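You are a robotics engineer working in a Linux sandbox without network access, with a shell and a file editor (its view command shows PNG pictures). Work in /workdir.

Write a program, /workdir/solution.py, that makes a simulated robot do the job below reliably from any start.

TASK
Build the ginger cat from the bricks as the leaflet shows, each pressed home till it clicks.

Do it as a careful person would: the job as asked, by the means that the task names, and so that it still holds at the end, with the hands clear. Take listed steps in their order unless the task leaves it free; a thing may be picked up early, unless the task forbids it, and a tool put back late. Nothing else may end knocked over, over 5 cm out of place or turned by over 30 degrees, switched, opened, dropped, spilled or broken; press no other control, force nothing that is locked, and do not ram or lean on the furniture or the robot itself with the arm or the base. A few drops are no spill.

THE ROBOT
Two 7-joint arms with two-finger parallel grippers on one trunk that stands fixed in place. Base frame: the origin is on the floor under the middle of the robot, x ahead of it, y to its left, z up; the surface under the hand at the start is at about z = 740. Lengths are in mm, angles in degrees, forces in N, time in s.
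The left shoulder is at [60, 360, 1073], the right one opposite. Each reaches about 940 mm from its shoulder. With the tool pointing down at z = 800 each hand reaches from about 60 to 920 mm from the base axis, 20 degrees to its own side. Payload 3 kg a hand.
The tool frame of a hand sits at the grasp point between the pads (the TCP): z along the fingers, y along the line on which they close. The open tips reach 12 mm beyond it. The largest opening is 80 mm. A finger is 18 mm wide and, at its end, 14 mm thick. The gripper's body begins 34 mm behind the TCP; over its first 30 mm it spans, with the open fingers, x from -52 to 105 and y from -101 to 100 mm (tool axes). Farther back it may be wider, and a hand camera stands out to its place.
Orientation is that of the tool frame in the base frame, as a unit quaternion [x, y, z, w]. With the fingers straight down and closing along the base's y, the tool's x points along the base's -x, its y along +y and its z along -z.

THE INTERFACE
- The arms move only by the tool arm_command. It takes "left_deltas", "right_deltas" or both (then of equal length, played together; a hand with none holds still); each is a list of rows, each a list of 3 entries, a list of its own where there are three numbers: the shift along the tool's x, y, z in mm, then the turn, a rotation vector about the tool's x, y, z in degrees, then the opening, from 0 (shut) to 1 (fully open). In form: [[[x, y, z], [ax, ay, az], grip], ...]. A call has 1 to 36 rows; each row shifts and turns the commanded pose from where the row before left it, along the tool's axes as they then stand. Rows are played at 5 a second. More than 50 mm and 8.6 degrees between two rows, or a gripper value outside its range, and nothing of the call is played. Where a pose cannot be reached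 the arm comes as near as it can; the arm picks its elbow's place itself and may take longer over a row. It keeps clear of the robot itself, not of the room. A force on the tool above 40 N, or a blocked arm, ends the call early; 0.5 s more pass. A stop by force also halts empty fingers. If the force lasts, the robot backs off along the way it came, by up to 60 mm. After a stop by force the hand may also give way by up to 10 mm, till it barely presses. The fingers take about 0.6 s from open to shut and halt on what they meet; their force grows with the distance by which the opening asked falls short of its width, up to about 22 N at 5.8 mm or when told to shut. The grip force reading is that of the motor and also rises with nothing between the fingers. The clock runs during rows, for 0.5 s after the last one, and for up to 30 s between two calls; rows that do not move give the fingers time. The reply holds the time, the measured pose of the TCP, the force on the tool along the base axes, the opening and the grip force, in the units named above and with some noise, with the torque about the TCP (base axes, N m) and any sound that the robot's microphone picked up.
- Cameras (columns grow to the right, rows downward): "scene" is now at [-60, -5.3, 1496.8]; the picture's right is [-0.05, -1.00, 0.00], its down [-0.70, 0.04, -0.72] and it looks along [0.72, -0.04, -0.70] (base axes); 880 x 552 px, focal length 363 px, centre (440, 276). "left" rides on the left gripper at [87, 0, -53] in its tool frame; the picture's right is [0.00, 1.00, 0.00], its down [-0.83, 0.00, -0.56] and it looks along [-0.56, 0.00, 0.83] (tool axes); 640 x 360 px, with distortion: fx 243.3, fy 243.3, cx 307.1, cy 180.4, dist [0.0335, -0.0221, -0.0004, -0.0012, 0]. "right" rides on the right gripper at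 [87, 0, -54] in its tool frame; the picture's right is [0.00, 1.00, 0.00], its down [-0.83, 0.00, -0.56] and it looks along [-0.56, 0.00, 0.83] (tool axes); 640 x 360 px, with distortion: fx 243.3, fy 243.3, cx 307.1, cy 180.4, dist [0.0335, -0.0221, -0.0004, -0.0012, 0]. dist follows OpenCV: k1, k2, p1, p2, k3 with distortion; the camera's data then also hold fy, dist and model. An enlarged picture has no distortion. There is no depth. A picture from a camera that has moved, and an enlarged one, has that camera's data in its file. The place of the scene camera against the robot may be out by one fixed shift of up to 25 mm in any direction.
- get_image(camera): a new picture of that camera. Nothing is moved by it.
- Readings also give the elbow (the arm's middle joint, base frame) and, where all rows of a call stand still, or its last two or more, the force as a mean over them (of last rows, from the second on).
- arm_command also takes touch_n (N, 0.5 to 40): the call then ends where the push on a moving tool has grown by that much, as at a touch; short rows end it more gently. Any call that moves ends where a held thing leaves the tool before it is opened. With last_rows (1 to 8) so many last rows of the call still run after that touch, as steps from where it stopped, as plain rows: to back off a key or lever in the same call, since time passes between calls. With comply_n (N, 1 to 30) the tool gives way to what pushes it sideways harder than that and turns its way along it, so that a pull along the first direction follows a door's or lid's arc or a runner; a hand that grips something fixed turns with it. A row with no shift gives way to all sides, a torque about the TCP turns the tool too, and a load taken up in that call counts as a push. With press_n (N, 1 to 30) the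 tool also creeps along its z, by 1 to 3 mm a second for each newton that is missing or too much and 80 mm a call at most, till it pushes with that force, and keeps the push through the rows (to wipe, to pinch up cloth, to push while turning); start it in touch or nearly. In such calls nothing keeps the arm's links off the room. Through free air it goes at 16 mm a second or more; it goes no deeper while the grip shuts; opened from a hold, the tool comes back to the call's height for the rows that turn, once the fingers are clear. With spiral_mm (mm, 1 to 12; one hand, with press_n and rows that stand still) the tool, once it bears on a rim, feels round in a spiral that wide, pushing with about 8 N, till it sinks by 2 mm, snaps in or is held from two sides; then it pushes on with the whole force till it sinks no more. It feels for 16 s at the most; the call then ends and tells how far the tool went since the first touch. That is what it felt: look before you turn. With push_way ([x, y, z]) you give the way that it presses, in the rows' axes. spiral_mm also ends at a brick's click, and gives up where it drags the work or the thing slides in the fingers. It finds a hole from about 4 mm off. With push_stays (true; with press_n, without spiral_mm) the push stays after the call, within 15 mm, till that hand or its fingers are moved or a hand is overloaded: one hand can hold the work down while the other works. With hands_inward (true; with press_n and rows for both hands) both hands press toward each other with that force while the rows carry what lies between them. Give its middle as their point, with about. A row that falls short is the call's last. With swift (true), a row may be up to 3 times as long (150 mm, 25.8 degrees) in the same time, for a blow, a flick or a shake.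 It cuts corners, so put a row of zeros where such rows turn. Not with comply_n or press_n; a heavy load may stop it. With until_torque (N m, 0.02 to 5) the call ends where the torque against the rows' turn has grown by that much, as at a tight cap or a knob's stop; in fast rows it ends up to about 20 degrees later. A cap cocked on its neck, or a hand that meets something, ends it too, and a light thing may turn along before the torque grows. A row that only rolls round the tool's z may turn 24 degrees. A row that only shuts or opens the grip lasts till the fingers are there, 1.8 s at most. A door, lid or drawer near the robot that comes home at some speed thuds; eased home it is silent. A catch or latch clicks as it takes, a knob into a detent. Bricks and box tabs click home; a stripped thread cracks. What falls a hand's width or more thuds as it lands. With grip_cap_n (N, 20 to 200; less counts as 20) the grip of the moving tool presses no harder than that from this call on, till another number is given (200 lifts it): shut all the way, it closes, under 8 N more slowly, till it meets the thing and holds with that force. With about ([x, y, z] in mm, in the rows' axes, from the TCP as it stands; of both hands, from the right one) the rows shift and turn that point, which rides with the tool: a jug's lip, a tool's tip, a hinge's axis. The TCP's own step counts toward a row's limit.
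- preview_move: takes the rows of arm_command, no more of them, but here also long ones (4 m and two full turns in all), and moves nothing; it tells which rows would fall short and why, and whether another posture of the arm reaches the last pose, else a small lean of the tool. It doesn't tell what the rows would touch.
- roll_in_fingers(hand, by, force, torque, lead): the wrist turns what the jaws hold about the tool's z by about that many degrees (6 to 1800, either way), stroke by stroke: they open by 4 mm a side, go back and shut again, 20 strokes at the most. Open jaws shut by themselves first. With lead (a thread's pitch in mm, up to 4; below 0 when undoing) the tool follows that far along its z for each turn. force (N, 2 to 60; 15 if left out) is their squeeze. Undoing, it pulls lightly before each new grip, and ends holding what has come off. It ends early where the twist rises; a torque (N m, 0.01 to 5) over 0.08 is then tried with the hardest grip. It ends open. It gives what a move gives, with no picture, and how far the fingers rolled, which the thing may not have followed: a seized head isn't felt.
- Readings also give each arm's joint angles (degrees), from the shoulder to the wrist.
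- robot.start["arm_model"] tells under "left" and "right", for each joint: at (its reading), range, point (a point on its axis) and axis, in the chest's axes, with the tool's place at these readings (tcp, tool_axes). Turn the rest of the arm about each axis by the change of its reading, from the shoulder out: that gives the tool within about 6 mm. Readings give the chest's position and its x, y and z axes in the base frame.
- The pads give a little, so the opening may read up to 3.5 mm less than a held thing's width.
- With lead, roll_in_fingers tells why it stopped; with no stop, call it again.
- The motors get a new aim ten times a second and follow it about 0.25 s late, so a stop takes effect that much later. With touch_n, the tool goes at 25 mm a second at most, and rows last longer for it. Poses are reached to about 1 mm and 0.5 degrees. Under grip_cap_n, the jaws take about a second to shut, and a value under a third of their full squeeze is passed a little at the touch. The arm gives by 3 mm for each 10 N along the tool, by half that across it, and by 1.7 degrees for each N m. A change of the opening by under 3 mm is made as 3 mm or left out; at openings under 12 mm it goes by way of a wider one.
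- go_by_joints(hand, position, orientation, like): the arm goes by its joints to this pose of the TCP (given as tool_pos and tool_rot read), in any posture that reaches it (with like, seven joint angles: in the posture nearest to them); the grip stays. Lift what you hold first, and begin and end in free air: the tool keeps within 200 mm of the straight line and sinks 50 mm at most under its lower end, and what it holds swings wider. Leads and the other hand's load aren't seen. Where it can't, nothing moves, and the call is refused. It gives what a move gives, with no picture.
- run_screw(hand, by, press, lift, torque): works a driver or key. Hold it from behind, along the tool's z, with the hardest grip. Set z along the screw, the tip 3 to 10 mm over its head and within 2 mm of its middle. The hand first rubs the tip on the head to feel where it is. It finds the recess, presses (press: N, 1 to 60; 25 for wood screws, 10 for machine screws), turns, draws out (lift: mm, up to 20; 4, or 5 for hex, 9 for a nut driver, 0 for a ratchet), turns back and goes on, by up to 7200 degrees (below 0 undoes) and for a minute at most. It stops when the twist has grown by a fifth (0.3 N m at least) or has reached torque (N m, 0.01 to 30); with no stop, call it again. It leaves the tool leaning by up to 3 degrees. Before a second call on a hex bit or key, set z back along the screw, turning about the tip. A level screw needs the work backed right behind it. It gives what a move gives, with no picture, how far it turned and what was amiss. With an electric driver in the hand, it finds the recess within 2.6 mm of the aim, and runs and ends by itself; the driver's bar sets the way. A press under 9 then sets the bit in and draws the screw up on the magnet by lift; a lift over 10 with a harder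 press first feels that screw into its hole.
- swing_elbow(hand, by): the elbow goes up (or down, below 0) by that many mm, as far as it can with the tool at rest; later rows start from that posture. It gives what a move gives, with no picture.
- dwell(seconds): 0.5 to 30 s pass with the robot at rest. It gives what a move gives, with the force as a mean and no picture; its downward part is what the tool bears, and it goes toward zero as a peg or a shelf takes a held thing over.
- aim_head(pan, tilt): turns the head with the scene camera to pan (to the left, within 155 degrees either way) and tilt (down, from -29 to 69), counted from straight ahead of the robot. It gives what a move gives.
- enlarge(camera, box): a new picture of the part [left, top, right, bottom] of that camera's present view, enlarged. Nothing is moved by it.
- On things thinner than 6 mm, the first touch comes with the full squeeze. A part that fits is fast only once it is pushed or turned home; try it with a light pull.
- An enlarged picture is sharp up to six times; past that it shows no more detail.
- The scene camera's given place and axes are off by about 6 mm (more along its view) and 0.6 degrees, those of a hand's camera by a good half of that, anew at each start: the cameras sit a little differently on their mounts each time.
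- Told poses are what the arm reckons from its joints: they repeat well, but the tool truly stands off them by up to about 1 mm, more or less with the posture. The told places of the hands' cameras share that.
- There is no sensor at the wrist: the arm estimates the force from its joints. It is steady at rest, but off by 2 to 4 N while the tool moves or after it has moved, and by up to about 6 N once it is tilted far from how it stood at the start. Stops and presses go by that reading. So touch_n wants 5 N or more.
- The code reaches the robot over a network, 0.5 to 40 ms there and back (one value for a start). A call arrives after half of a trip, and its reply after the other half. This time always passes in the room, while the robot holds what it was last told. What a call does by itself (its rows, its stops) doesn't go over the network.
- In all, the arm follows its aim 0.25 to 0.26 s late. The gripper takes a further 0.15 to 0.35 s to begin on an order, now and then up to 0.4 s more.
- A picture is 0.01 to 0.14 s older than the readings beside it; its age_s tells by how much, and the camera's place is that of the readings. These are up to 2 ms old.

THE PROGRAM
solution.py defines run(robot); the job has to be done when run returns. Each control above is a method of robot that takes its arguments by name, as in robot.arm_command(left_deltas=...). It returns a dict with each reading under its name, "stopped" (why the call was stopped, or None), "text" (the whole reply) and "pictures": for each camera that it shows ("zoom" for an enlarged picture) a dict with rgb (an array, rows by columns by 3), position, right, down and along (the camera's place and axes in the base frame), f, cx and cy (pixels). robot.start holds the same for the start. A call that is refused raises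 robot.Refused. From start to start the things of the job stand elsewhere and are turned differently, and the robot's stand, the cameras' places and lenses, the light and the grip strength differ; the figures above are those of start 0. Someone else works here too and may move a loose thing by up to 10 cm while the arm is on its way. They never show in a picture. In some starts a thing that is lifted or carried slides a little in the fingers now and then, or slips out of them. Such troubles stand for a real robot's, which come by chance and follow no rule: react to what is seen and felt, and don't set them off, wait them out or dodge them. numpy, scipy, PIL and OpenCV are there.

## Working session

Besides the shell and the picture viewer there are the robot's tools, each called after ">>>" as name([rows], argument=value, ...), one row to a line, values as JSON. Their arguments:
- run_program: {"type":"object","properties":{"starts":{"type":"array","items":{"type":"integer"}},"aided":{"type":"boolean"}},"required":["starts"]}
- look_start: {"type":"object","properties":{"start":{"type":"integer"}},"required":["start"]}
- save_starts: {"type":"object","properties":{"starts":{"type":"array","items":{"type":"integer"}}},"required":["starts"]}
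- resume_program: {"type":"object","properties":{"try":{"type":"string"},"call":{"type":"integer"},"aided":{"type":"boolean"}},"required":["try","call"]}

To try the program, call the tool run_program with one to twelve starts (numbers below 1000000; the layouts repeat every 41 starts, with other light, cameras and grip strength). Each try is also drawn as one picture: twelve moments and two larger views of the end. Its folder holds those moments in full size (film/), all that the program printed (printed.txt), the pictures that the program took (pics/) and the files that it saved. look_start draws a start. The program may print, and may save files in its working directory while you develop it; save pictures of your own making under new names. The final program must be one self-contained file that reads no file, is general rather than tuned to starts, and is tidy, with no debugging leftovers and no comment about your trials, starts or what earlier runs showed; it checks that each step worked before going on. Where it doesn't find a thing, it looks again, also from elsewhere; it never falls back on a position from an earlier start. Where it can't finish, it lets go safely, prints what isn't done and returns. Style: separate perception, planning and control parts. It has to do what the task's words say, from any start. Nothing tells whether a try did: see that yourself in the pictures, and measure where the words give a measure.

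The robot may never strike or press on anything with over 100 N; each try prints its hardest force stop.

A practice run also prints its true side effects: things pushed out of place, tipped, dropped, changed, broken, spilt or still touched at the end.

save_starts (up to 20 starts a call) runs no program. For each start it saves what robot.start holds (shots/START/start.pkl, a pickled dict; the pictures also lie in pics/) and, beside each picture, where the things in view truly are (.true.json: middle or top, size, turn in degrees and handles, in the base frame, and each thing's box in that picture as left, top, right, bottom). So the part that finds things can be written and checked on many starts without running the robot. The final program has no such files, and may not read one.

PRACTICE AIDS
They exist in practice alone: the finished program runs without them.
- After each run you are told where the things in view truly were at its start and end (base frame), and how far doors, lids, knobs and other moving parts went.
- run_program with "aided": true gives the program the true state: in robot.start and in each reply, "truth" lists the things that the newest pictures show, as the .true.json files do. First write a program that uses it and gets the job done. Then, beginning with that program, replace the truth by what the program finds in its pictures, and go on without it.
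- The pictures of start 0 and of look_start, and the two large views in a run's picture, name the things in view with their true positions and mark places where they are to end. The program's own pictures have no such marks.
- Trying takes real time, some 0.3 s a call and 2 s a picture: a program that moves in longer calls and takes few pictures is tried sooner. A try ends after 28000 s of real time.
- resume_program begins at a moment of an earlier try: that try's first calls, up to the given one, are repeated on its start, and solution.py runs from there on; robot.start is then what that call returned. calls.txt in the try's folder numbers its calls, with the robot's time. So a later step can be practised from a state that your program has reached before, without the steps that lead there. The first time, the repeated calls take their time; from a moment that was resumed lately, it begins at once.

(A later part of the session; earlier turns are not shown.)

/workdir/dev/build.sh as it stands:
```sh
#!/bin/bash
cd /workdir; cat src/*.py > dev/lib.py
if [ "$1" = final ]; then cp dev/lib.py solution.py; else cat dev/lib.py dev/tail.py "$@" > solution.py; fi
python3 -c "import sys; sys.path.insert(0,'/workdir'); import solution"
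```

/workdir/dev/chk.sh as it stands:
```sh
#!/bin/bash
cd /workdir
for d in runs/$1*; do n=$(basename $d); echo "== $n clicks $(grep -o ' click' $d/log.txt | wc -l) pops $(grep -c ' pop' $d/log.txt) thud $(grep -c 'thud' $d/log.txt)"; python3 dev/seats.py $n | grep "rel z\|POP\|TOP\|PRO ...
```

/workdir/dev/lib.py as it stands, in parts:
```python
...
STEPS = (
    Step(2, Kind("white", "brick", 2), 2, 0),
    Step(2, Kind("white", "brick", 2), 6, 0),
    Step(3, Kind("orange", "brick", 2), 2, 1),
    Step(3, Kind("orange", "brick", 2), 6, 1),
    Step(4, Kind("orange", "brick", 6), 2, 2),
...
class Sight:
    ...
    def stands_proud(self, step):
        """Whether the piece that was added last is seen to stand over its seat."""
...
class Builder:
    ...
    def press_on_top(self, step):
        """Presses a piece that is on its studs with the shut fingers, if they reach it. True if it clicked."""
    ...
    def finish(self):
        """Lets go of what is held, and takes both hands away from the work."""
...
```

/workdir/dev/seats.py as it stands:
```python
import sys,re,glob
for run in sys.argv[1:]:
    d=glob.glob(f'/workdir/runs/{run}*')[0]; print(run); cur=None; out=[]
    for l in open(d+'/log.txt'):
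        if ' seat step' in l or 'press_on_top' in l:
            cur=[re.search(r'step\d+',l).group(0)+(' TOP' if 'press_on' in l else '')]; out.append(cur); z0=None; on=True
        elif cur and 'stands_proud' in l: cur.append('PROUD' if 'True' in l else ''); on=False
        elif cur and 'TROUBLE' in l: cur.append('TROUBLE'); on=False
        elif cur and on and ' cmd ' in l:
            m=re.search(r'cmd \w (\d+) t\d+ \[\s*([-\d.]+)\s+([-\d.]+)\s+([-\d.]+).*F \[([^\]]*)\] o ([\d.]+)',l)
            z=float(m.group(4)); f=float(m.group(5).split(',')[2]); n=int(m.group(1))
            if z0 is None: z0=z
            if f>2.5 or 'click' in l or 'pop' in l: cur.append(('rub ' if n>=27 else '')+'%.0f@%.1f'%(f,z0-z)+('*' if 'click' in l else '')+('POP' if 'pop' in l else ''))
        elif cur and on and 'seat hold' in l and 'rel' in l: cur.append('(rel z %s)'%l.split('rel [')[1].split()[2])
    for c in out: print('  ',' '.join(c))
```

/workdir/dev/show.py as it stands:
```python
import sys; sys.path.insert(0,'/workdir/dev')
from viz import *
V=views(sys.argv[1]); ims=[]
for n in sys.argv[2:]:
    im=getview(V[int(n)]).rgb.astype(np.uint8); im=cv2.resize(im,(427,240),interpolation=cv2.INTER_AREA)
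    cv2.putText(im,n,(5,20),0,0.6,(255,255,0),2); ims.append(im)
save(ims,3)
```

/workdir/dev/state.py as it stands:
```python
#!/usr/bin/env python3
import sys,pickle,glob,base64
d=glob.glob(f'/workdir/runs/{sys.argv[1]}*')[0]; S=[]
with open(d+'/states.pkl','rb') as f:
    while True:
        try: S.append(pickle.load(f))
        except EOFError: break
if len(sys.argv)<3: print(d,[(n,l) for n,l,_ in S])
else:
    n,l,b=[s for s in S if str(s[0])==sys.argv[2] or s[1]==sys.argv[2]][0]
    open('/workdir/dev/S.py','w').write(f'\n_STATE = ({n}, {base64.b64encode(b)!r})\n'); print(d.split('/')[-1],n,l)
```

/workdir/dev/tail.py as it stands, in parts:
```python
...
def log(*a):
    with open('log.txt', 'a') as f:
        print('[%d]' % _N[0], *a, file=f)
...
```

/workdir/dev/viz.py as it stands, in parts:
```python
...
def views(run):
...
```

```bash
cd /workdir && dev/chk.sh 032; grep -n -i "pop\|draw_base\|follow_base\|camera\|mend\|TROUBLE" runs/032_start26/log.txt | cut -c1-260 | head -60
```

```text
== 032_start26 clicks 20 pops 1 thud 0
   step7 TOP
   step0 TOP
   step2 TOP
   step9 TOP
   step4 TOP
   step6 TOP
   step1 TOP
   step3 TOP
   step5 TOP
   step8 TOP
   step10 TOP
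   step12 TOP 24@95.2 26@95.2 29@95.2 3@95.0 (rel z 11.64) (rel z 12.47)
   step18 rub 4@0.0 10@1.1 10@3.0 13@3.0 16@3.0 21@3.1 3@3.0 (rel z 1.53)
   step18 TOP 4@38.7 22@39.2* 25@39.2 
[22] TROUBLE the base was not seen alike from all stands
[45] TROUBLE the base was not seen alike from all stands
[68] TROUBLE the base was not seen alike from all stands
3:[4]   camera 1 [ 0.1   3.03 -4.81 -0.13  0.06  0.04] [ 805.2   -88.75  739.54 -106.6     0.      0.  ] 0.04
7:[7]   camera 2 [-0.13 -1.41 -8.99 -0.03  0.19 -0.01] [ 798.8   -88.41  740.05 -106.52    0.      0.  ] 0.10
10:[9]   camera 3 [ 1.27 -2.69 -9.39 -0.07  0.1   0.07] [ 797.59  -87.56  740.09 -106.65    0.      0.  ] 0.16
14:[12]   camera 4 [ 0.76 -3.11 -9.51 -0.03  0.16 -0.06] [ 796.96  -87.49  739.84 -106.52    0.      0.  ] 0.21
17:[14]   camera 5 [ 0.69 -3.11 -9.69 -0.03  0.18 -0.09] [ 796.89  -87.44  739.98 -106.5     0.      0.  ] 0.21
23:[18]   camera 1 [-0.73 -1.36 -5.88 -0.16 -0.01  0.22] [ 797.7   -87.31  739.67 -105.88    0.      0.  ] 0.05
28:[22]   camera 2 [-0.45 -1.19 -5.92 -0.16  0.    0.27] [ 797.74  -87.01  739.66 -105.95    0.      0.  ] 0.05
29:[22] TROUBLE the base was not seen alike from all stands
34:[27]   camera 1 [ 0.09  3.13 -4.98 -0.13  0.06  0.03] [ 805.08  -88.64  739.52 -106.58    0.      0.  ] 0.04
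38:[30]   camera 2 [ 0.08 -1.47 -8.92 -0.05  0.2  -0.05] [ 798.78  -88.01  739.82 -106.46    0.      0.  ] 0.09
41:[32]   camera 3 [ 1.23 -3.02 -9.38 -0.1   0.09  0.05] [ 797.35  -87.49  739.89 -106.61    0.      0.  ] 0.17
45:[35]   camera 4 [ 0.93 -3.18 -9.49 -0.09  0.16 -0.04] [ 797.13  -87.32  739.9  -106.53    0.      0.  ] 0.18
48:[37]   camera 5 [ 0.75 -3.25 -9.51 -0.1   0.19 -0.09] [ 797.07  -87.34  739.89 -106.49    0.      0.  ] 0.18
54:[41]   camera 1 [-0.63 -1.32 -5.74 -0.15 -0.01  0.21] [ 797.86  -87.23  739.67 -105.88    0.      0.  ] 0.05
59:[45]   camera 2 [-0.29 -1.33 -5.83 -0.15 -0.01  0.24] [ 797.75  -86.89  739.67 -105.93    0.      0.  ] 0.05
60:[45] TROUBLE the base was not seen alike from all stands
66:[51]   camera 1 [ 0.08  3.17 -5.03 -0.12  0.06  0.04] [ 804.96  -88.89  739.51 -106.61    0.      0.  ] 0.04
70:[54]   camera 2 [ 0.03 -1.67 -9.07 -0.03  0.2   0.04] [ 798.38  -88.31  739.74 -106.57    0.      0.  ] 0.09
73:[56]   camera 3 [ 1.2  -3.01 -9.45 -0.1   0.1   0.11] [ 797.21  -87.68  739.83 -106.69    0.      0.  ] 0.15
77:[59]   camera 4 [ 0.9  -3.22 -9.64 -0.08  0.2  -0.02] [ 796.92  -87.35  739.88 -106.55    0.      0.  ] 0.16
80:[61]   camera 5 [ 0.66 -3.39 -9.54 -0.11  0.23 -0.06] [ 796.89  -87.43  739.79 -106.52    0.      0.  ] 0.17
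85:[64]   camera 1 [-0.72 -1.13 -5.98 -0.16 -0.03  0.21] [ 797.68  -87.29  739.65 -105.85    0.      0.  ] 0.05
90:[68]   camera 2 [-0.37 -1.04 -5.99 -0.14 -0.04  0.23] [ 797.65  -87.02  739.64 -105.92    0.      0.  ] 0.06
91:[68] TROUBLE the base was not seen alike from all stands
96:[73]   camera 1 [ 0.1   3.14 -4.97 -0.13  0.07  0.04] [ 804.98  -88.57  739.52 -106.59    0.      0.  ] 0.04
100:[76]   camera 2 [ 0.04 -1.26 -8.75 -0.05  0.21 -0.13] [ 798.98  -88.    739.83 -106.39    0.      0.  ] 0.11
103:[78]   camera 3 [ 1.15 -2.96 -9.2  -0.13  0.1  -0.04] [ 797.52  -87.52  739.97 -106.53    0.      0.  ] 0.20
107:[81]   camera 4 [ 0.68 -3.24 -9.37 -0.08  0.18 -0.18] [ 796.99  -87.37  739.79 -106.39    0.      0.  ] 0.23
110:[83]   camera 5 [ 0.78 -3.17 -9.7  -0.08  0.18 -0.17] [ 796.92  -87.24  740.09 -106.43    0.      0.  ] 0.23
116:[87]   camera 1 [-0.6  -1.17 -5.77 -0.16  0.01  0.21] [ 797.7   -87.13  739.66 -105.86    0.      0.  ] 0.05
119:[89]   camera 2 [-0.79 -1.28 -5.98 -0.17  0.05  0.22] [ 797.54  -87.12  739.66 -105.88    0.      0.  ] 0.05
122:[91]   camera 3 [-0.49 -1.22 -5.79 -0.18  0.    0.22] [ 797.74  -87.11  739.68 -105.91    0.      0.  ] 0.09
125:[93]   camera 1 [ 10.57 -13.41 -17.61   0.46   0.32   0.22] [ 796.92  -87.24  740.   -106.42    0.      0.  ] 0.01
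159:[110] draw_base <draw <green 6x10 plate [ 796.92  -87.24  740.09 -106.43    0.      0.  ] 0.00> <grasp right [766.23 -78.19 760.29 -16.43  -0.    -0.  ] open 0 cost 0.0> end [ 722.93 -103.19  760.29  -16.43   -0.     -0.  ]>
176:[119]   follow_base scene [ 0.  0.  0.  0.  0. -0.]
913:[469]    cmd l 3 t995 [837.2  263.4  753.5  -88.06   0.08   0.24] F [1.37, -0.3, 0.73] o 30.6 44.3   pop J [2, 72, 9, 49, -10, 59, -78]
924:[473] mend
```

```bash
cd /workdir && sed -n 150,178p runs/032_start26/log.txt | cut -c1-220 | grep -v "^    <"; echo ....; sed -n 872,945p runs/032_start26/log.txt | cut -c1-240; cd dev; python3 show.py 032_start26 18 20 22 87 89 91
```

```text
[103]   read_stray -> None
[104]    cmd r 13 t339 [763.4  -34.3  849.5  104.7   -0.07  -0.09] F [-0.1, 1.9, 0.7] o 79.8 0.0    J [12, 60, 22, 61, -21, 63, -71]
[104]       err [ 0.58 -0.11 -0.5 ] [0.07 0.09 0.17]
[106]   read_stray -> None
[107]   read_stray -> None
[108]   read_stray -> None
[109]    cmd r 23 t350 [763.1  -34.   849.8  -55.03  -0.26   0.  ] F [-0.9, 0.2, 0.1] o 79.8 0.1    J [28, 58, -4, 61, 4, 61, 78]
[109]       err [ 0.28  0.19 -0.2 ] [ 0.15 -0.21 -0.1 ]
[110] CHECKPOINT advance 0
[110] draw_base <draw <green 6x10 plate [ 796.92  -87.24  740.09 -106.43    0.      0.  ] 0.00> <grasp right [766.23 -78.19 760.29 -16.43  -0.    -0.  ] open 0 cost 0.0> end [ 722.93 -103.19  760.29  -16.43   -0.     -0.
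[111]    cmd r 7 t353 [766.4  -78.3  829.   -16.21  -0.1    0.13] F [0.4, 2.4, 1.0] o 0.0 24.9    J [20, 56, 2, 68, -2, 56, 39]
[111]       err [ 0.17 -0.11 -1.29] [ 0.13  0.1  -0.22]
[112]    cmd r 3 t354 [766.2  -78.1  796.1  -16.33  -0.1    0.13] F [0.4, 1.0, 0.3] o 0.0 24.6    J [21, 59, 2, 67, -2, 54, 39]
[112]       err [-0.03  0.09 -0.19] [ 0.13  0.1  -0.1 ]
[113]    cmd r 10 t356 [767.1  -78.   763.2  -16.33   0.    -0.  ] F [-0.4, 0.4, 6.3] o 0.0 24.7 {'touch_n': 9.0}   J [21, 63, 2, 64, -2, 52, 39]
[113]       err [0.87 0.19 2.91] [-0.   0.  -0.1]
[114]    cmd r 3 t358 [767.1  -78.   763.2  -16.33   0.    -0.  ] F [-0.4, 0.45, 6.17] o 0.0 24.7    J [21, 63, 2, 64, -2, 52, 39]
[114]       err [0.9  0.16 2.95] [ 0.04  0.04 -0.08]
[115]    cmd r 12 t360 [ 724.7  -102.1   763.1   -16.21   -0.02   -0.11] F [1.2, 1.5, 5.5] o 0.0 25.0 {'touch_n': 9.0}   J [20, 53, 2, 84, -2, 43, 38]
[115]       err [1.77 1.09 2.81] [-0.02 -0.11 -0.22]
[116]    cmd r 3 t362 [ 724.7  -102.1   763.1   -16.21   -0.02   -0.11] F [1.17, 1.53, 5.45] o 0.0 24.6    J [20, 53, 2, 84, -2, 43, 38]
[116]       err [1.73 1.07 2.8 ] [ 0.03 -0.07 -0.2 ]
[117]    cmd r 6 t363 [ 722.9  -103.1   830.    -16.33   -0.1     0.13] F [1.1, 1.4, -0.6] o 0.0 24.8    J [20, 46, 2, 87, -2, 48, 38]
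[117]       err [-0.01  0.1  -0.3 ] [ 0.17  0.14 -0.08]
[118]    cmd r 14 t367 [ 569.1  -520.5   979.1    -0.34   -0.     -0.11] F [0.2, 1.7, 0.4] o 0.0 24.4    J [-10, 4, -7, 128, 1, 48, -18]
[118]       err [-0.9 -0.5 -0.9] [ 0.   -0.11  0.34]
[119]   follow_base scene [ 0.  0.  0.  0.  0. -0.]
[126] survey 20 leaflet [1008.39 -116.86  740.     11.54   -0.     -0.  ] 
....
[449]    cmd r 10 t959 [593.1  210.7  759.3    1.49  -0.12   0.11] F [0.9, 1.0, 0.5] o 42.8 0.1 {'touch_n': 9.0}   J [40, 71, 13, 52, -14, 58, 50]
[449]       err [-0.06 -0.42  0.4 ] [ 0.11  0.12 -0.26]
[450]    cmd r 3 t961 [593.1  210.7  759.4    1.49  -0.12   0.11] F [1.0, 0.87, 0.44] o 30.8 43.6    J [40, 71, 13, 52, -14, 58, 50]
[450]       err [-0.08 -0.44  0.49] [ 0.09  0.16 -0.25]
[451]    cmd r 14 t964 [692.4  -38.5  892.8   74.89  -0.25  -0.05] F [1.2, 1.6, 0.5] o 30.8 44.1    J [4, 44, 29, 86, -24, 56, -35]
[451]       err [ 0.09 -0.52  0.64] [ 0.06  0.19 -0.09]
[452]   read_hold slid [-1.14 -0.57 -1.24  0.1  -0.36  0.05] sup 0.77 shown 0.89
[452]   seat hold [-1.14  0.57 20.14 -0.05 -0.36 -0.1 ] base moved [ 0.01  0.02  0.23 -0.18 -0.03  0.  ] rel [ -0.54 -70.77  10.97   0.34  -0.52   0.14]
[453]    cmd r 8 t967 [760.   -57.3  893.3   74.89   0.32  -0.04] F [0.1, 1.8, 0.2] o 30.8 43.9    J [6, 54, 26, 67, -23, 64, -42]
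[453]       err [-0.61  0.5  -0.36] [ 0.19 -0.03 -0.14]
[454]   read_hold slid [ 1.36  0.18  0.83  0.02 -0.25  0.1 ] sup 0.77 shown 0.94
[454]   seat hold [ 0.21  0.39 19.3  -0.15 -0.61 -0.12] base moved [ 0.13 -0.12 -0.    0.19 -0.04 -0.  ] rel [ 0.99  0.1  12.51  0.02 -0.18  0.24]
[454] seat step16 white 1x2 brick [ 0.21  0.39 19.3  -0.15 -0.61 -0.12]
[455]    cmd r 28 t973 [759.1  -56.2  883.9   74.47   0.41   0.03] F [-0.3, 1.6, 4.1] o 30.8 43.9    J [7, 54, 26, 67, -23, 63, -41]
[455]       err [-0.4   0.49  1.31] [-0.01  0.06  0.17]
[456]    cmd r 5 t974 [759.2  -56.3  881.6   74.47   0.69   0.23] F [1.41, 2.16, 5.89] o 30.8 44.0    J [7, 55, 26, 67, -23, 63, -41]
[456]       err [0.33 0.61 2.73] [-0.18 -0.23  0.13]
[457]    cmd r 4 t976 [759.3  -56.3  881.3   74.47   0.66   0.07] F [-0.06, 1.39, 8.38] o 30.8 43.5   click J [7, 55, 26, 67, -23, 63, -41]
[457]       err [0.43 0.61 4.73] [-0.02 -0.25  0.13]
[458]    cmd r 3 t977 [759.1  -56.3  881.3   74.47   0.64  -0.09] F [1.69, 1.92, 9.14] o 30.8 43.5    J [7, 55, 26, 67, -23, 63, -41]
[458]       err [0.39 0.68 5.6 ] [ 0.16 -0.29  0.13]
[459]    cmd r 3 t978 [758.9  -56.4  881.3   74.47   0.64  -0.09] F [1.6, 1.6, 0.6] o 30.8 43.9    J [7, 55, 26, 68, -23, 62, -41]
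[459]       err [-0.2 -0.1  0.3] [ 0. -0. -0.]
[459]   press -> 2.6000000000000227
[460]    cmd r 3 t980 [758.9  -56.4  881.3   74.47   0.64  -0.09] F [1.2, 1.26, 0.25] o 43.6 0.0    J [7, 55, 26, 68, -23, 62, -41]
[460]       err [-0.16 -0.1   0.28] [-0.02 -0.03  0.03]
[461]    cmd r 5 t981 [759.   -56.1  926.5   74.47   0.64  -0.09] F [0.1, 1.8, -1.2] o 43.6 0.1    J [6, 51, 27, 66, -22, 67, -42]
[461]       err [-0.06  0.2   0.48] [-0.02 -0.03  0.03]
[462]   stands_proud -> False
[462] CHECKPOINT advance 17
[463]     swing_elbow right t982 [758.9, -56.1, 926.3] elbow [341.0, -278.0, 1216.9]  J [11, 50, 20, 67, -16, 66, -44]
[464]    cmd r 15 t986 [ 569.   -521.3   979.2    -0.11    0.23   -0.11] F [-0.3, 1.3, 1.0] o 43.6 0.1    J [-18, 4, 1, 128, 0, 48, -18]
[464]       err [-1.  -1.3 -0.8] [-0.23 -0.11  0.11]
[465]    cmd l 14 t989 [837.8  264.7  823.2  -88.38   0.08  -0.24] F [1.3, 1.3, 1.7] o 43.8 0.0    J [2, 63, 10, 56, -10, 61, -78]
[465]       err [-0.03  0.34 -0.4 ] [-0.24  0.08 -0.06]
[466]   look_at_piece -> <orange 2x4 plate [836.95 263.5  740.    91.86   0.    -0.  ] 0.85>
[466] carry <carry <orange 2x4 plate [836.95 263.5  740.    91.86   0.    -0.  ] 0.85> <grasp left [836.95 263.5  753.6  -88.14  -0.    -0.  ] open 44 cost 3.2> end [661.69 121.28 753.9  -88.14  -0.    -0.  ]>
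[467]    cmd l 3 t991 [836.9  263.7  789.8  -88.22   0.08  -0.24] F [1.4, 1.3, 1.4] o 43.8 0.1    J [2, 67, 9, 54, -10, 59, -78]
[467]       err [-0.05  0.2   0.2 ] [-0.24  0.08  0.07]
[468]    cmd l 10 t993 [837.1  263.5  753.9  -88.22   0.08  -0.24] F [1.8, 0.3, 0.2] o 43.8 0.0 {'touch_n': 9.0}   J [2, 72, 9, 51, -10, 58, -78]
[468]       err [0.15 0.   0.3 ] [-0.24  0.08  0.07]
[469]    cmd l 3 t995 [837.2  263.4  753.5  -88.06   0.08   0.24] F [1.37, -0.3, 0.73] o 30.6 44.3   pop J [2, 72, 9, 49, -10, 59, -78]
[469]       err [ 0.25 -0.1  -0.14] [ 0.22  0.04 -0.04]
[469] set_down <carry <orange 2x4 plate [836.95 263.5  740.    91.86   0.    -0.  ] 0.85> <grasp left [836.95 263.5  753.6  -88.14  -0.    -0.  ] open 44 cost 3.2> end [661.69 121.28 753.9  -88.14  -0.    -0.  ]>
[470]    cmd l 12 t998 [661.8  120.6  785.9  -88.06   0.08   0.24] F [1.1, 0.0, 0.6] o 30.6 44.6    J [11, 42, 11, 103, -12, 37, -59]
[470]       err [ 0.11 -0.68  0.  ] [ 0.24  0.08 -0.09]
[471]    cmd l 9 t1000 [661.9  121.7  754.3  -88.06   0.09  -0.24] F [0.8, -0.1, 1.6] o 30.6 44.1 {'touch_n': 6.0}   J [12, 46, 10, 102, -14, 34, -58]
[471]       err [0.21 0.42 0.4 ] [-0.24  0.08 -0.09]
[472]    cmd l 3 t1002 [661.9  121.7  754.3  -88.06   0.09  -0.24] F [0.89, -0.05, 1.72] o 43.6 0.1    J [12, 46, 10, 102, -14, 34, -58]
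[472]       err [0.22 0.43 0.4 ] [-0.24  0.12 -0.13]
[473]    cmd l 6 t1003 [661.9  121.8  803.7  -88.06   0.09  -0.24] F [2.8, -0.8, 0.2] o 43.6 0.1    J [10, 40, 12, 104, -12, 38, -59]
[473]       err [ 0.22  0.53 -0.2 ] [-0.24  0.12 -0.13]
[473] mend
[473] press_on_top step7 orange 2x3 brick
[473] press_on_top step0 white 2x2 brick
[473] press_on_top step2 orange 2x2 brick
[473] press_on_top step9 orange 2x2 tile
[473] press_on_top step4 orange 2x6 brick
[473] press_on_top step6 brown 2x2 brick
[473] press_on_top step1 white 2x2 brick
[473] press_on_top step3 orange 2x2 brick
[473] press_on_top step5 white 2x2 brick
[473] press_on_top step8 red 2x2 plate
[473] press_on_top step10 white 2x4 brick
[473] press_on_top step12 orange 2x2 brick
[474]    cmd l 14 t1007 [570.1  520.4  979.9    0.    -0.34   0.11] F [0.1, -0.5, -0.2] o 43.6 0.0    J [-9, 4, -8, 128, 1, 48, -18]
[474]       err [ 0.1  0.4 -0.1] [ 0.34  0.11 -0.  ]
[475]    cmd r 13 t1010 [ 736.1  -140.3   924.3    74.79   -0.37    0.29] F [0.8, 0.7, 0.8] o 0.0 33.7    J [4, 39, 18, 85, -14, 58, -49]
[475]       err [-0.58  0.66 -0.25] [-0.07  0.28  0.34]
[476]    cmd r 6 t1012 [ 736.2  -141.4   890.1    75.3    -0.37    0.29] F [0.6, 1.8, 1.2] o 0.0 33.7    J [4, 42, 17, 86, -14, 55, -50]
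[476]       err [-0.48 -0.44 -0.45] [-0.07  0.28 -0.17]
[477]    cmd r 5 t1013 [ 736.8  -141.    885.     75.3     0.18    0.14] F [0.7, 1.3, 1.1] o 0.0 33.6 {'touch_n': 5}   J [4, 42, 18, 86, -14, 54, -50]
[477]       err [ 0.12 -0.04  0.45] [-0.06 -0.29 -0.17]
[478]    cmd r 12 t1016 [ 736.7  -140.9   884.7    75.3     0.21   -0.27] F [1.22, 1.98, 23.56] o 0.0 33.7    J [4, 42, 17, 87, -14, 53, -50]
```

View /tmp/m.png

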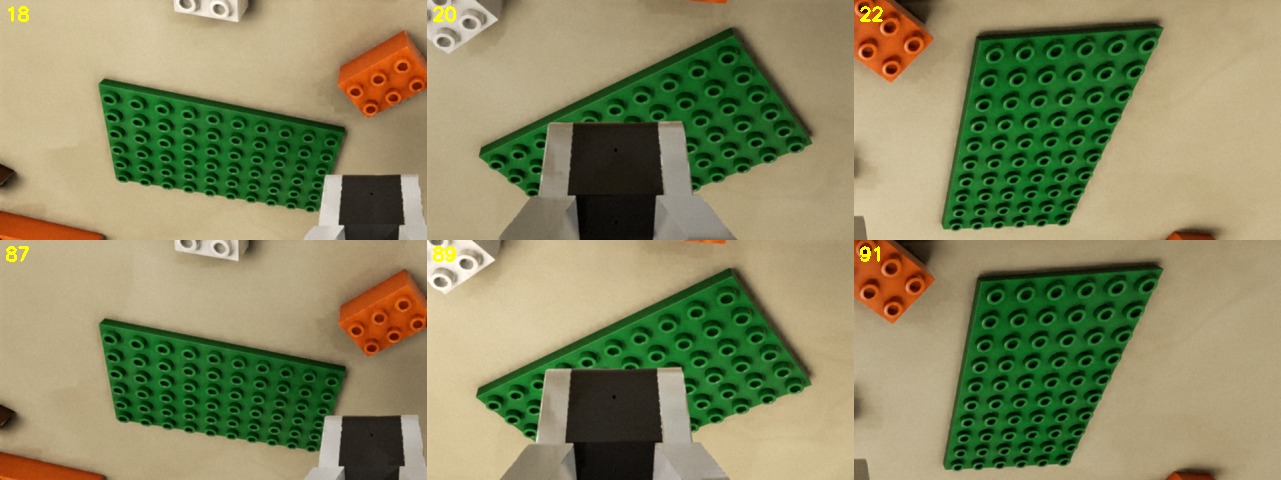

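```bash
cd /workdir && grep -H " pop" runs/0[23]*/log.txt | cut -c1-200 | head -50; grep -ho "} *[a-z ,]* J \|  [a-z][a-z ,]* J " runs/02[5-8]*/log.txt runs/03*/log.txt | sort | uniq -c | sort -rn | head; sed -n 945,1010p runs/032_start26/log.txt | grep -v " err " | cut -c1-200
```

```text
runs/021_start2/log.txt:[271]    cmd r 28 t504 [737.   -30.9  846.    93.65   0.41  -0.23] F [-0.3, 1.4, 4.9] o 31.0 20.8   pop J [-2, 62, 43, 70, -42, 63, -50]
runs/025_start5/log.txt:[360]    cmd r 3 t680 [ 709.5  -157.8   868.5    80.1     0.38   -0.28] F [0.7, 0.8, 1.6] o 30.7 35.8   pop J [-4, 40, 25, 96, -20, 48, -51]
runs/025_start5/log.txt:[422]    cmd r 28 t805 [ 714.5  -129.1   885.6    80.67    0.15   -0.17] F [2.2, 0.5, 4.9] o 30.7 35.8   pop J [7, 38, 15, 92, -12, 51, -54]
runs/025_start8/log.txt:[485]    cmd r 16 t961 [ 805.2  -214.6   877.8   117.9    -0.08   -0.35] F [-0.1, -0.8, -1.5] o 31.2 29.5  stopped in row 14 (right hand): the force on the tool passed its limi
runs/025_start8/log.txt:[507]    cmd r 7 t997 [701.4   74.6  848.   -47.54   0.77  -1.09] F [-2.2, -0.4, 3.1] o 31.4 29.7  stopped in row 6 (right hand): the force on the tool passed its limit at 44 N
runs/032_start26/log.txt:[469]    cmd l 3 t995 [837.2  263.4  753.5  -88.06   0.08   0.24] F [1.37, -0.3, 0.73] o 30.6 44.3   pop J [2, 72, 9, 49, -10, 59, -78]
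    866 }   J 
    442   click J 
      3   pop J 
[478]    cmd r 12 t1016 [ 736.7  -140.9   884.7    75.3     0.21   -0.27] F [1.22, 1.98, 23.56] o 0.0 33.7    J [4, 42, 17, 87, -14, 53, -50]
[479]    cmd r 4 t1018 [ 736.5  -140.9   884.7    75.3     0.19   -0.43] F [2.77, 1.98, 26.35] o 0.0 33.5    J [4, 42, 17, 87, -14, 53, -50]
[480]    cmd r 4 t1019 [ 736.5  -140.9   884.7    75.3     0.21   -0.27] F [1.6, 1.64, 29.12] o 0.0 33.6    J [4, 42, 17, 87, -14, 53, -50]
[481]    cmd r 6 t1020 [ 736.6  -140.8   884.9    75.3     0.46   -0.22] F [-0.7, 1.0, 3.3] o 0.0 33.7    J [4, 42, 18, 87, -14, 53, -50]
[481]   press -> 0.2999999999999545
[482]    cmd r 7 t1022 [ 737.   -141.1   924.2    75.3    -0.02   -0.16] F [0.2, 0.3, 0.4] o 0.0 34.0    J [4, 39, 18, 86, -13, 57, -50]
[483]    cmd r 3 t1024 [ 737.   -141.    924.2    75.3    -0.02   -0.16] F [0.07, 0.37, 0.57] o 44.2 0.1    J [4, 39, 18, 86, -13, 57, -50]
[483] CHECKPOINT advance 17
[484]    cmd r 12 t1027 [661.5  121.9  823.9   91.94   0.16   0.16] F [1.3, 2.7, 1.0] o 44.2 0.0    J [26, 61, 20, 62, -20, 60, -45]
[485]   look_at_piece -> <orange 2x4 plate [661.61 122.06 740.    91.62   0.    -0.  ] 0.86>
[485] add <add <orange 2x4 plate [661.61 122.06 740.    91.62   0.    -0.  ] 0.86> <grasp right [661.61 122.06 753.6   91.62   0.    -0.  ] open 44 cost 0.8> end None>
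[486]    cmd r 3 t1028 [661.5  122.4  789.5   91.46   0.08  -0.08] F [1.7, 1.4, 2.3] o 44.2 0.1    J [27, 65, 19, 61, -20, 57, -44]
[487]    cmd r 10 t1031 [661.9  122.   754.3   91.46   0.08  -0.24] F [0.6, -0.6, -0.4] o 44.2 0.1 {'touch_n': 9.0}   J [28, 69, 18, 58, -21, 56, -45]
[488]    cmd r 3 t1032 [662.   121.8  754.4   91.46   0.16   0.16] F [0.08, 1.51, 0.88] o 30.6 44.7    J [28, 69, 18, 58, -20, 56, -45]
[489]    cmd r 17 t1036 [ 669.5  -123.6   894.     75.14    0.02    0.16] F [1.3, 2.7, 0.7] o 30.6 44.5    J [5, 32, 18, 103, -13, 48, -46]
[490]   read_hold slid [-0.3  -0.6  -0.83  0.13 -0.29 -0.3 ] sup 0.79 shown 0.96
[490]   seat hold [-0.3   0.6  14.43  0.3  -0.29 -0.14] base moved [ 0.09  0.3   0.22  0.21  0.24 -0.09] rel [ -0.4  -69.75  11.64  -0.11  -0.4   -0.2 ]
[491]    cmd r 8 t1039 [ 736.5  -142.    894.5    75.05    0.46   -0.22] F [0.2, 0.7, 1.2] o 30.6 44.3    J [4, 41, 17, 87, -13, 54, -50]
[492]   read_hold slid [ 0.5   0.24  0.14  0.24 -0.01  0.19] sup 0.79 shown 0.96
[492]   seat hold [ 0.2   0.36 14.29  0.11 -0.3  -0.37] base moved [-0.15 -0.04 -0.33 -0.01 -0.07  0.08] rel [ 0.76  0.01 12.47  0.39  0.19 -0.18]
[492] seat step17 orange 2x4 plate [ 0.2   0.36 14.29  0.11 -0.3  -0.37]
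[493]    cmd r 28 t1045 [ 735.9  -141.1   885.6    75.05    0.59    0.17] F [1.0, 3.1, 5.3] o 30.6 43.9    J [5, 42, 17, 87, -13, 53, -50]
[494]    cmd r 10 t1048 [ 736.6  -140.8   885.1    75.05    0.55   -0.15] F [1.87, 2.33, 20.6] o 30.6 44.5    J [5, 42, 16, 87, -13, 53, -50]
[495]    cmd r 4 t1049 [ 736.4  -140.8   884.8    75.05    0.53   -0.31] F [3.02, 2.01, 23.64] o 30.6 43.7    J [5, 42, 16, 87, -13, 53, -50]
[496]    cmd r 4 t1050 [ 736.   -140.8   882.2    75.05    0.53   -0.31] F [3.3, 3.28, 22.91] o 30.6 44.0   click J [5, 42, 16, 87, -13, 52, -50]
[497]    cmd r 6 t1052 [ 735.9  -140.8   881.9    75.05    0.51   -0.48] F [1.86, 2.87, 28.83] o 30.6 44.0    J [5, 42, 16, 87, -13, 52, -50]
[498]    cmd r 6 t1054 [ 735.9  -140.8   882.1    75.05    0.53   -0.31] F [0.4, 1.3, 2.2] o 30.6 44.4    J [5, 42, 16, 87, -13, 52, -50]
[498]   press -> 3.7000000000000455
[499]    cmd r 3 t1055 [ 735.9  -140.8   882.     75.05    0.53   -0.31] F [0.25, 1.4, 1.65] o 43.6 0.1    J [5, 42, 16, 87, -13, 52, -50]
[500]    cmd r 5 t1057 [ 736.1  -141.    926.8    75.05    0.53   -0.31] F [0.2, 1.8, -0.4] o 43.6 0.1    J [4, 38, 17, 86, -12, 57, -51]
[501]   stands_proud -> False
[501] CHECKPOINT advance 18
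[502]   reaches -> True
[503]    cmd r 21 t1062 [ 849.2  -381.4   823.4   -34.35   -8.56  -12.14] F [0.2, 1.0, 0.4] o 43.6 0.0    J [7, 57, -10, 72, -1, 39, 37]
[504]   look_at_piece -> <orange 2x2 slope [ 864.59 -391.54  740.     55.4     0.     -0.  ] 0.77>
[504] carry <carry <orange 2x2 slope [ 864.59 -391.54  740.     55.4     0.     -0.  ] 0.77> <grasp right [ 864.11 -392.24  755.51   55.4    12.35   -8.52] open 44 cost 10.7> end [ 826.62 -389.57  755
[505]   reaches -> True
[506]    cmd r 16 t1066 [ 858.8 -400.   790.5   55.4   12.3   -8.6] F [0.9, 1.5, 1.1] o 43.6 0.0    J [-17, 67, 20, 59, -6, 49, -61]
[507]    cmd r 10 t1069 [ 864.2  -391.5   755.2    55.4    12.25   -8.49] F [0.5, 2.0, 0.9] o 43.6 0.1 {'touch_n': 9.0}   J [-15, 74, 19, 52, -7, 49, -61]
[508]    cmd r 3 t1070 [ 864.2 -391.6  755.2   55.4   12.3   -8.6] F [0.74, 2.06, 0.93] o 31.0 43.4    J [-15, 74, 19, 52, -7, 49, -61]
[508] set_down <carry <orange 2x2 slope [ 864.59 -391.54  740.     55.4     0.     -0.  ] 0.77> <grasp right [ 864.11 -392.24  755.51   55.4    12.35   -8.52] open 44 cost 10.7> end [ 826.62 -389.57  
[509]   reaches -> True
```

```bash
cd /workdir/dev && python3 - <<'E'
from viz import *
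V=views('032_start26'); print([n for n in V if n>440])
E
python3 show.py 032_start26 454 462 466; ls ../runs/032_start26/film
```

```text
[445, 447, 452, 454, 462, 466, 485, 490, 492, 501, 504, 516, 521, 523, 531, 542, 545, 555, 560, 562, 571]
00_0s.png
01_39s.png
02_95s.png
03_135s.png
04_183s.png
05_266s.png
06_412s.png
07_576s.png
08_715s.png
09_842s.png
10_1039s.png
11_1195s.png
```

View /workdir/runs/032_start26/film.png

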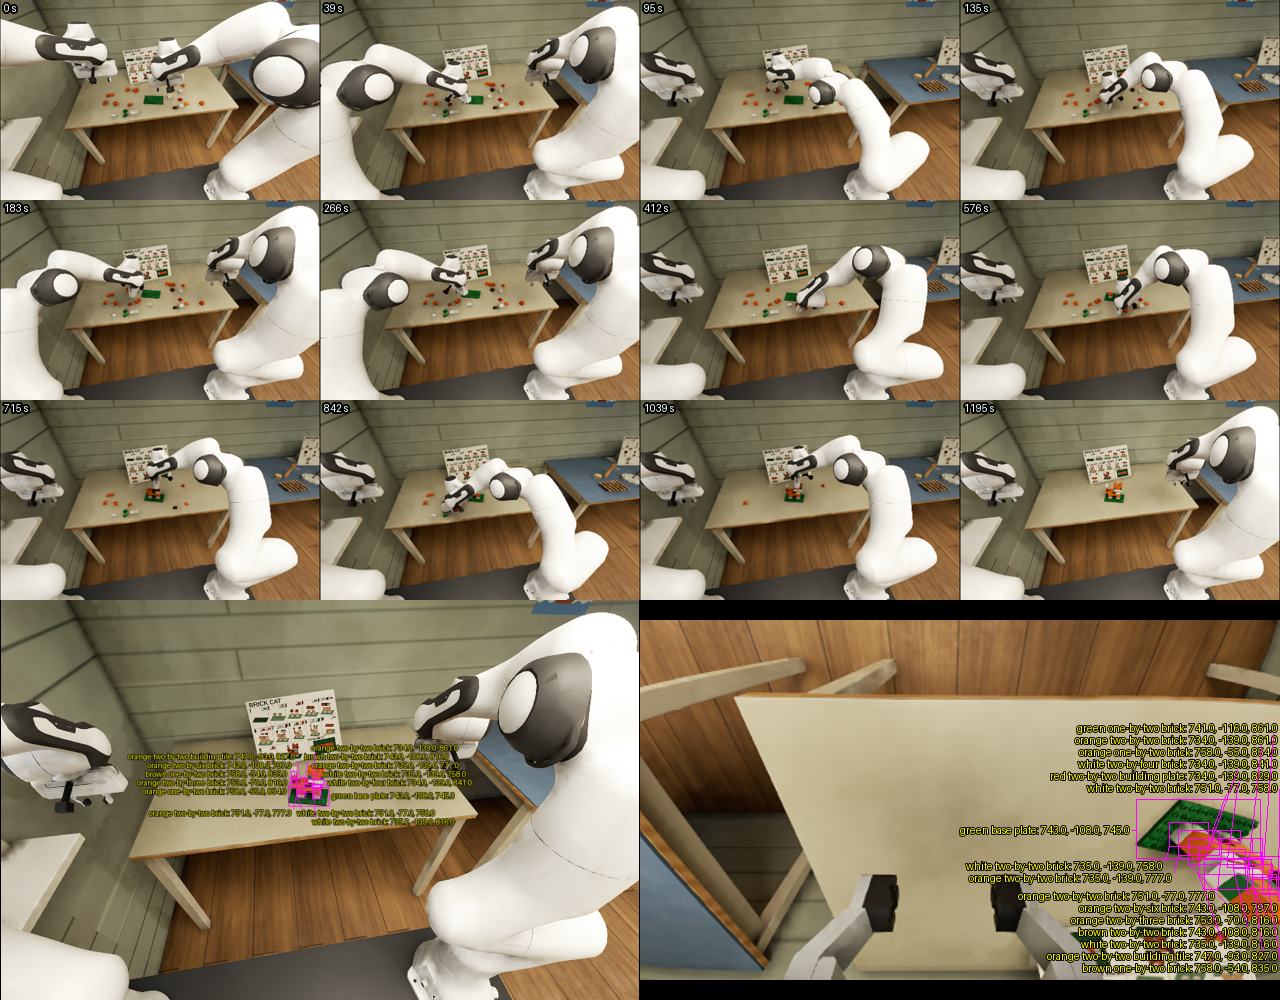

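```bash
cd /workdir && cat dev/seats.py | head -30; python3 dev/seats.py 032_start26 | tail -22 | cut -c1-170; python3 dev/state.py 032_start26 483; cat > dev/x13.py <<'E'

def _entry(b):
    for k in (16, 15, 14):
        log('TEST proud', k, b.sight.stands_proud(STEPS[k]) if k == 16 else '')
        log('TEST press', k, b.press_on_top(STEPS[k]))
    b.finish()
E
dev/build.sh dev/S.py dev/x13.py; tail -3 runs/032_start26/calls.txt; grep -n "CHECKPOINT advance 17" runs/032_start26/log.txt; awk '$2>1022 && $2<1028' runs/032_start26/calls.txt
```

```text
import sys,re,glob
for run in sys.argv[1:]:
    d=glob.glob(f'/workdir/runs/{run}*')[0]; print(run); cur=None; out=[]
    for l in open(d+'/log.txt'):
        if ' seat step' in l or 'press_on_top' in l:
            cur=[re.search(r'step\d+',l).group(0)+(' TOP' if 'press_on' in l else '')]; out.append(cur); z0=None; on=True
        elif cur and 'stands_proud' in l: cur.append('PROUD' if 'True' in l else ''); on=False
        elif cur and 'TROUBLE' in l: cur.append('TROUBLE'); on=False
        elif cur and on and ' cmd ' in l:
            m=re.search(r'cmd \w (\d+) t\d+ \[\s*([-\d.]+)\s+([-\d.]+)\s+([-\d.]+).*F \[([^\]]*)\] o ([\d.]+)',l)
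            z=float(m.group(4)); f=float(m.group(5).split(',')[2]); n=int(m.group(1))
            if z0 is None: z0=z
            if f>2.5 or 'click' in l or 'pop' in l: cur.append(('rub ' if n>=27 else '')+'%.0f@%.1f'%(f,z0-z)+('*' if 'click' in l else '')+('POP' if 'pop' in l else ''))
        elif cur and on and 'seat hold' in l and 'rel' in l: cur.append('(rel z %s)'%l.split('rel [')[1].split()[2])
    for c in out: print('  ',' '.join(c))
   step11 5@2.5 9@3.2* 10@3.2 4@3.1 
   step12 rub 3@0.0 9@2.1 12@3.0* 17@3.2 
   step13 rub 3@0.0 5@2.2 7@3.2* 10@3.2 
   step14 rub 3@0.0 6@2.2 10@2.7* 12@2.8 3@2.7 
   step15 6@1.9 8@3.3* 12@3.3 
   step16 rub 4@0.0 6@2.3 8@2.6* 9@2.6 
   step7 TOP
   step0 TOP
   step2 TOP
   step9 TOP
   step4 TOP
   step6 TOP
   step1 TOP
   step3 TOP
   step5 TOP
   step8 TOP
   step10 TOP
   step12 TOP 24@95.2 26@95.2 29@95.2 3@95.0 (rel z 11.64) (rel z 12.47)
   step17 rub 5@0.0 21@0.5 24@0.8 23@3.4* 29@3.7 
   step18 rub 4@0.0 10@1.1 10@3.0 13@3.0 16@3.0 21@3.1 3@3.0 (rel z 1.53)
   step18 TOP 4@38.7 22@39.2* 25@39.2 
   step19 rub 4@0.0 12@0.6 12@0.6 15@3.4* 23@3.5 
032_start26 483 advance 17
645 1191.7 s arm_command
646 1191.7 s enlarge
647 1195.2 s arm_command
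901:[462] CHECKPOINT advance 17
958:[483] CHECKPOINT advance 17
557 1022.4 s arm_command
558 1024.0 s arm_command
559 1026.9 s arm_command
560 1026.9 s enlarge
```

>>> resume_program(try="032_start26", call=558, aided=false)

```text
start 26: the program ran to its end; ended at 1066 s after 27 calls; force stops 0; side effects: none; picture: runs/033_start26/film.png
truly, at the start (base frame, mm): green base plate middle [721.0, -100.0, 745.0], turned -102.0 degrees; white two-by-two brick middle [729.0, -237.0, 752.0], turned 84.0 degrees; white two-by-two brick middle [784.0, -345.0, 752.0], turned -78.0 degrees; orange two-by-two brick middle [616.0, -477.0, 752.0], turned -57.0 degrees; orange two-by-two brick middle [882.0, 114.0, 752.0], turned -93.0 degrees; orange two-by-six brick middle [898.0, -276.0, 752.0], turned 63.0 degrees; orange two-by-three brick middle [862.0, 44.0, 752.0], turned -57.0 degrees; brown two-by-two brick middle [814.0, -280.0, 752.0], turned -51.0 degrees; white two-by-two brick middle [609.0, -305.0, 752.0], turned 81.0 degrees; orange two-by-two building tile middle [636.0, -354.0, 743.0], turned 92.0 degrees; red two-by-two building plate middle [689.0, -317.0, 745.0], turned -68.0 degrees; brown one-by-two brick middle [602.0, -252.0, 752.0], turned -85.0 degrees; white two-by-four brick middle [602.0, 61.0, 752.0], turned -92.0 degrees; orange one-by-two brick middle [691.0, 95.0, 752.0], turned -71.0 degrees; orange two-by-two brick middle [723.0, 209.0, 752.0], turned 117.0 degrees; green one-by-two brick middle [628.0, 130.0, 752.0], turned -73.0 degrees
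truly, at the end (base frame, mm): green base plate middle [745.0, -111.0, 745.0], turned -105.0 degrees; white two-by-two brick middle [754.0, -80.0, 758.0], turned 75.0 degrees; white two-by-two brick middle [737.0, -142.0, 758.0], turned -105.0 degrees; orange two-by-two brick middle [754.0, -80.0, 777.0], turned -15.0 degrees; orange two-by-two brick middle [737.0, -142.0, 777.0], turned -15.0 degrees; orange two-by-six brick middle [745.0, -111.0, 797.0], turned 75.0 degrees; orange two-by-three brick middle [756.0, -72.0, 816.0], turned 75.0 degrees; brown two-by-two brick middle [745.0, -111.0, 816.0], turned -15.0 degrees; white two-by-two brick middle [737.0, -142.0, 816.0], turned 75.0 degrees; orange two-by-two building tile middle [749.0, -96.0, 827.0], turned 75.0 degrees; red two-by-two building plate middle [737.0, -142.0, 829.0], turned -15.0 degrees; brown one-by-two brick middle [760.0, -57.0, 835.0], turned -15.0 degrees; white two-by-four brick middle [737.0, -142.0, 841.0], turned -105.0 degrees; orange one-by-two brick middle [760.0, -57.0, 854.0], turned -15.0 degrees; orange two-by-two brick middle [737.0, -142.0, 861.0], turned 165.0 degrees; green one-by-two brick middle [743.0, -119.0, 861.0], turned -15.0 degrees
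```

```bash
cd /workdir && grep -v " err " runs/033_start26/log.txt | cut -c1-190; python3 dev/seats.py 028_start17 028_start18 028_start19 028_start41 028_start42 028_start44 028_start45 028_start47 | grep -E "step(11|13|14|15|16) "
```

```text
[484]   stands_proud -> False
[484] TEST proud 16 False
[484] press_on_top step16 white 1x2 brick
[485]    cmd r 5 t1026 [760.5  -56.2  937.1   74.15   0.75   0.71] F [-0.6, 0.8, 1.1] o 0.0 33.0    J [12, 50, 18, 65, -14, 68, -45]
[486]    cmd r 6 t1027 [760.2  -56.4  903.6   74.15   0.82   0.62] F [0.6, 2.0, 0.8] o 0.0 32.9    J [12, 52, 18, 66, -14, 64, -45]
[487]    cmd r 6 t1029 [760.4  -56.5  897.9   74.47   0.5    0.67] F [-1.5, 2.1, 2.2] o 0.0 33.1 {'touch_n': 5}   J [12, 52, 17, 66, -14, 64, -45]
[488]    cmd r 6 t1031 [759.4  -56.4  897.6   74.4    0.62   0.32] F [-0.64, 2.36, 9.45] o 0.0 32.5   click J [12, 52, 17, 67, -14, 63, -45]
[489]    cmd r 3 t1032 [759.4  -56.4  897.6   74.4    0.62   0.32] F [-0.82, 2.4, 10.96] o 0.0 32.8    J [12, 52, 17, 67, -14, 63, -45]
[490]    cmd r 4 t1033 [759.5  -56.3  897.8   74.4    0.55   0.42] F [-0.2, 2.0, 2.6] o 0.0 33.3    J [12, 52, 17, 66, -14, 64, -45]
[490]   press -> 0.2999999999999545
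[491]    cmd r 7 t1035 [759.9  -56.3  937.5   74.4    0.55   0.42] F [0.7, 2.6, 0.4] o 0.0 32.6    J [12, 50, 18, 65, -14, 68, -45]
[492]    cmd r 3 t1037 [759.9  -56.3  937.4   74.4    0.55   0.42] F [0.67, 2.53, 0.12] o 44.4 0.0    J [12, 50, 18, 65, -14, 68, -45]
[492] TEST press 16 True
[492] TEST proud 15 
[492] press_on_top step15 green 1x2 brick
[493]    cmd r 5 t1038 [ 728.9  -167.5   924.1    74.47    0.48    0.51] F [0.3, 1.4, 1.1] o 0.0 30.6    J [1, 36, 18, 90, -12, 56, -52]
[494]    cmd r 6 t1040 [ 728.8  -167.6   890.3    74.47    0.32    0.53] F [0.3, 2.3, 0.8] o 0.0 30.1    J [2, 39, 17, 91, -13, 52, -51]
[495]    cmd r 6 t1042 [ 729.   -167.3   884.8    74.47    0.32    0.53] F [0.1, 0.7, 1.5] o 0.0 30.8 {'touch_n': 5}   J [2, 39, 17, 91, -13, 52, -51]
[496]    cmd r 6 t1044 [ 729.   -167.5   884.5    74.47    0.55    0.42] F [-0.1, 0.38, 10.27] o 0.0 30.4    J [2, 40, 17, 91, -13, 52, -51]
[497]    cmd r 3 t1045 [ 728.7  -167.6   884.4    74.47    0.62    0.32] F [1.8, 0.55, 11.7] o 0.0 29.9    J [2, 39, 17, 91, -13, 52, -51]
[498]    cmd r 4 t1046 [ 728.7  -167.5   884.6    74.47    0.55    0.42] F [-0.3, 1.2, 3.0] o 0.0 30.6    J [2, 39, 17, 91, -13, 52, -51]
[498]   press -> 0.39999999999997726
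[499]    cmd r 6 t1048 [ 728.9  -167.7   924.1    74.47    0.55    0.42] F [0.2, 0.6, 0.4] o 0.0 30.7    J [1, 36, 18, 90, -12, 56, -52]
[500]    cmd r 3 t1050 [ 728.8  -167.8   924.2    74.47    0.61    0.9 ] F [-0.08, 0.9, 0.6] o 43.6 0.1    J [1, 36, 18, 90, -12, 56, -52]
[500] TEST press 15 False
[500] TEST proud 14 
[500] press_on_top step14 green 1x2 brick
[501]    cmd r 4 t1051 [ 743.6  -114.7   924.3    74.47    0.68    0.81] F [-0.3, 1.7, 0.9] o 0.0 33.4    J [6, 42, 18, 80, -13, 60, -48]
[502]    cmd r 6 t1053 [ 743.6  -114.3   890.     74.47    0.68    0.81] F [0.6, 0.7, -0.1] o 0.0 33.2    J [7, 45, 17, 81, -13, 57, -48]
[503]    cmd r 5 t1054 [ 743.5  -115.    885.4    74.06    0.34    0.69] F [0.8, 1.5, 2.8] o 0.0 33.1 {'touch_n': 5}   J [7, 45, 17, 81, -14, 57, -47]
[504]    cmd r 6 t1056 [ 743.9  -114.3   884.9    74.15    0.3     0.37] F [0.36, 2.03, 9.95] o 0.0 33.2    J [7, 45, 17, 81, -14, 56, -47]
[505]    cmd r 3 t1057 [ 743.9  -114.3   884.8    74.15    0.3     0.37] F [0.39, 1.95, 10.07] o 0.0 33.6    J [7, 45, 17, 81, -14, 56, -47]
[506]    cmd r 3 t1058 [ 743.7  -114.3   884.8    74.06    0.37    0.28] F [1.81, 1.63, 11.4] o 0.0 33.9    J [7, 45, 17, 81, -14, 56, -47]
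[507]    cmd r 4 t1060 [ 743.6  -114.5   885.1    74.15    0.3     0.37] F [0.8, 1.4, 0.8] o 0.0 33.6    J [7, 45, 17, 81, -14, 56, -47]
[507]   press -> 0.6000000000000227
[508]    cmd r 6 t1061 [ 743.3  -114.2   924.2    74.15    0.3     0.37] F [0.2, 1.9, 0.8] o 0.0 33.4    J [7, 42, 17, 80, -13, 60, -48]
[509]    cmd r 3 t1063 [ 743.3  -114.1   924.1    74.15    0.3     0.37] F [0.14, 1.8, 0.73] o 43.6 0.1    J [7, 42, 17, 80, -13, 60, -48]
[509] TEST press 14 False
[510]    cmd r 14 t1066 [ 569.   -520.    980.6     0.      0.11   -0.  ] F [1.0, 2.0, 0.3] o 43.6 0.0    J [-16, 4, -1, 128, 0, 48, -18]
   step11 rub 5@0.0 7@2.7* 12@2.9 3@2.9 3@-42.1 
   step13 rub 4@0.0 6@2.9* 11@3.0 
   step14 rub 6@0.0 9@2.5 12@2.7* 12@2.7 3@2.6 3@2.7 
   step15 rub 6@0.0 7@1.6 8@3.4* 13@3.5 6@3.4 4@4.2 
   step16 rub 4@0.0 6@2.4 8@2.9* 11@2.9 3@-42.0 
   step11 6@2.6* 7@2.6 
   step13 3@2.9 7@3.2* 9@3.2 
   step14 3@2.3 4@3.1* 8@3.1 
   step15 3@2.0 3@3.3* 6@3.3 
   step16 1@2.6* 7@2.8 
   step11 3@2.9* 9@2.9 
   step13 3@2.1 5@2.8* 7@2.8 
   step14 5@2.0 8@2.9* 10@2.9 3@2.9 
   step15 rub 3@0.0 5@2.5 8@3.2* 11@3.2 
   step16 4@2.5 7@3.2* 9@3.2 
   step11 rub 3@0.0 4@2.3 7@3.0* 9@3.1 3@3.0 
   step13 rub 4@0.0 5@2.8* 9@3.1 
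   step14 5@1.8 9@3.0* 11@3.0 
   step15 7@1.2 7@3.2* 10@3.2 
   step16 rub 3@0.0 5@2.7* 10@2.7 3@2.6 
   step11 4@1.5 4@2.7 5@3.2* 7@3.2 
   step13 4@2.3 7@3.0* 10@3.0 
   step14 rub 3@0.0 5@2.6 10@3.0* 11@3.0 3@3.0 
   step15 rub 3@0.0 5@2.6 8@2.9* 10@2.9 
   step16 rub 3@0.0 6@3.1* 12@3.1 4@3.0 
   step11 6@2.0 8@3.1* 10@3.1 
   step13 rub 3@0.0 7@2.4 10@2.8 4@2.8* 
   step14 rub 3@0.0 5@2.9* 11@3.1 
   step15 rub 6@0.0 6@2.8* 12@3.0 3@2.9 
   step16 6@2.7 10@3.2* 10@3.2 4@3.1 
   step11 5@1.6 6@2.3* 8@2.4 
   step13 rub 3@0.0 5@2.7 10@3.0* 10@3.0 
   step14 6@2.5 11@2.7 (rel z 0.09)
   step14 TOP 9@40.5* 11@40.6 11@40.6 
   step15 6@1.7 9@3.2* 13@3.2 4@3.1 
   step16 4@1.4 5@2.8* 8@2.8 
   step11 rub 5@0.0 7@2.3 8@3.1* 9@3.1 
   step13 rub 5@0.0 7@2.5 10@3.2* 11@3.2 
   step14 rub 3@0.0 6@2.4 10@3.3* 12@3.3 5@3.3 
   step15 rub 5@0.0 5@2.9* 11@3.1 3@3.0 
   step16 rub 4@0.0 7@2.6* 13@2.7 5@2.6  TROUBLE TROUBLE
```

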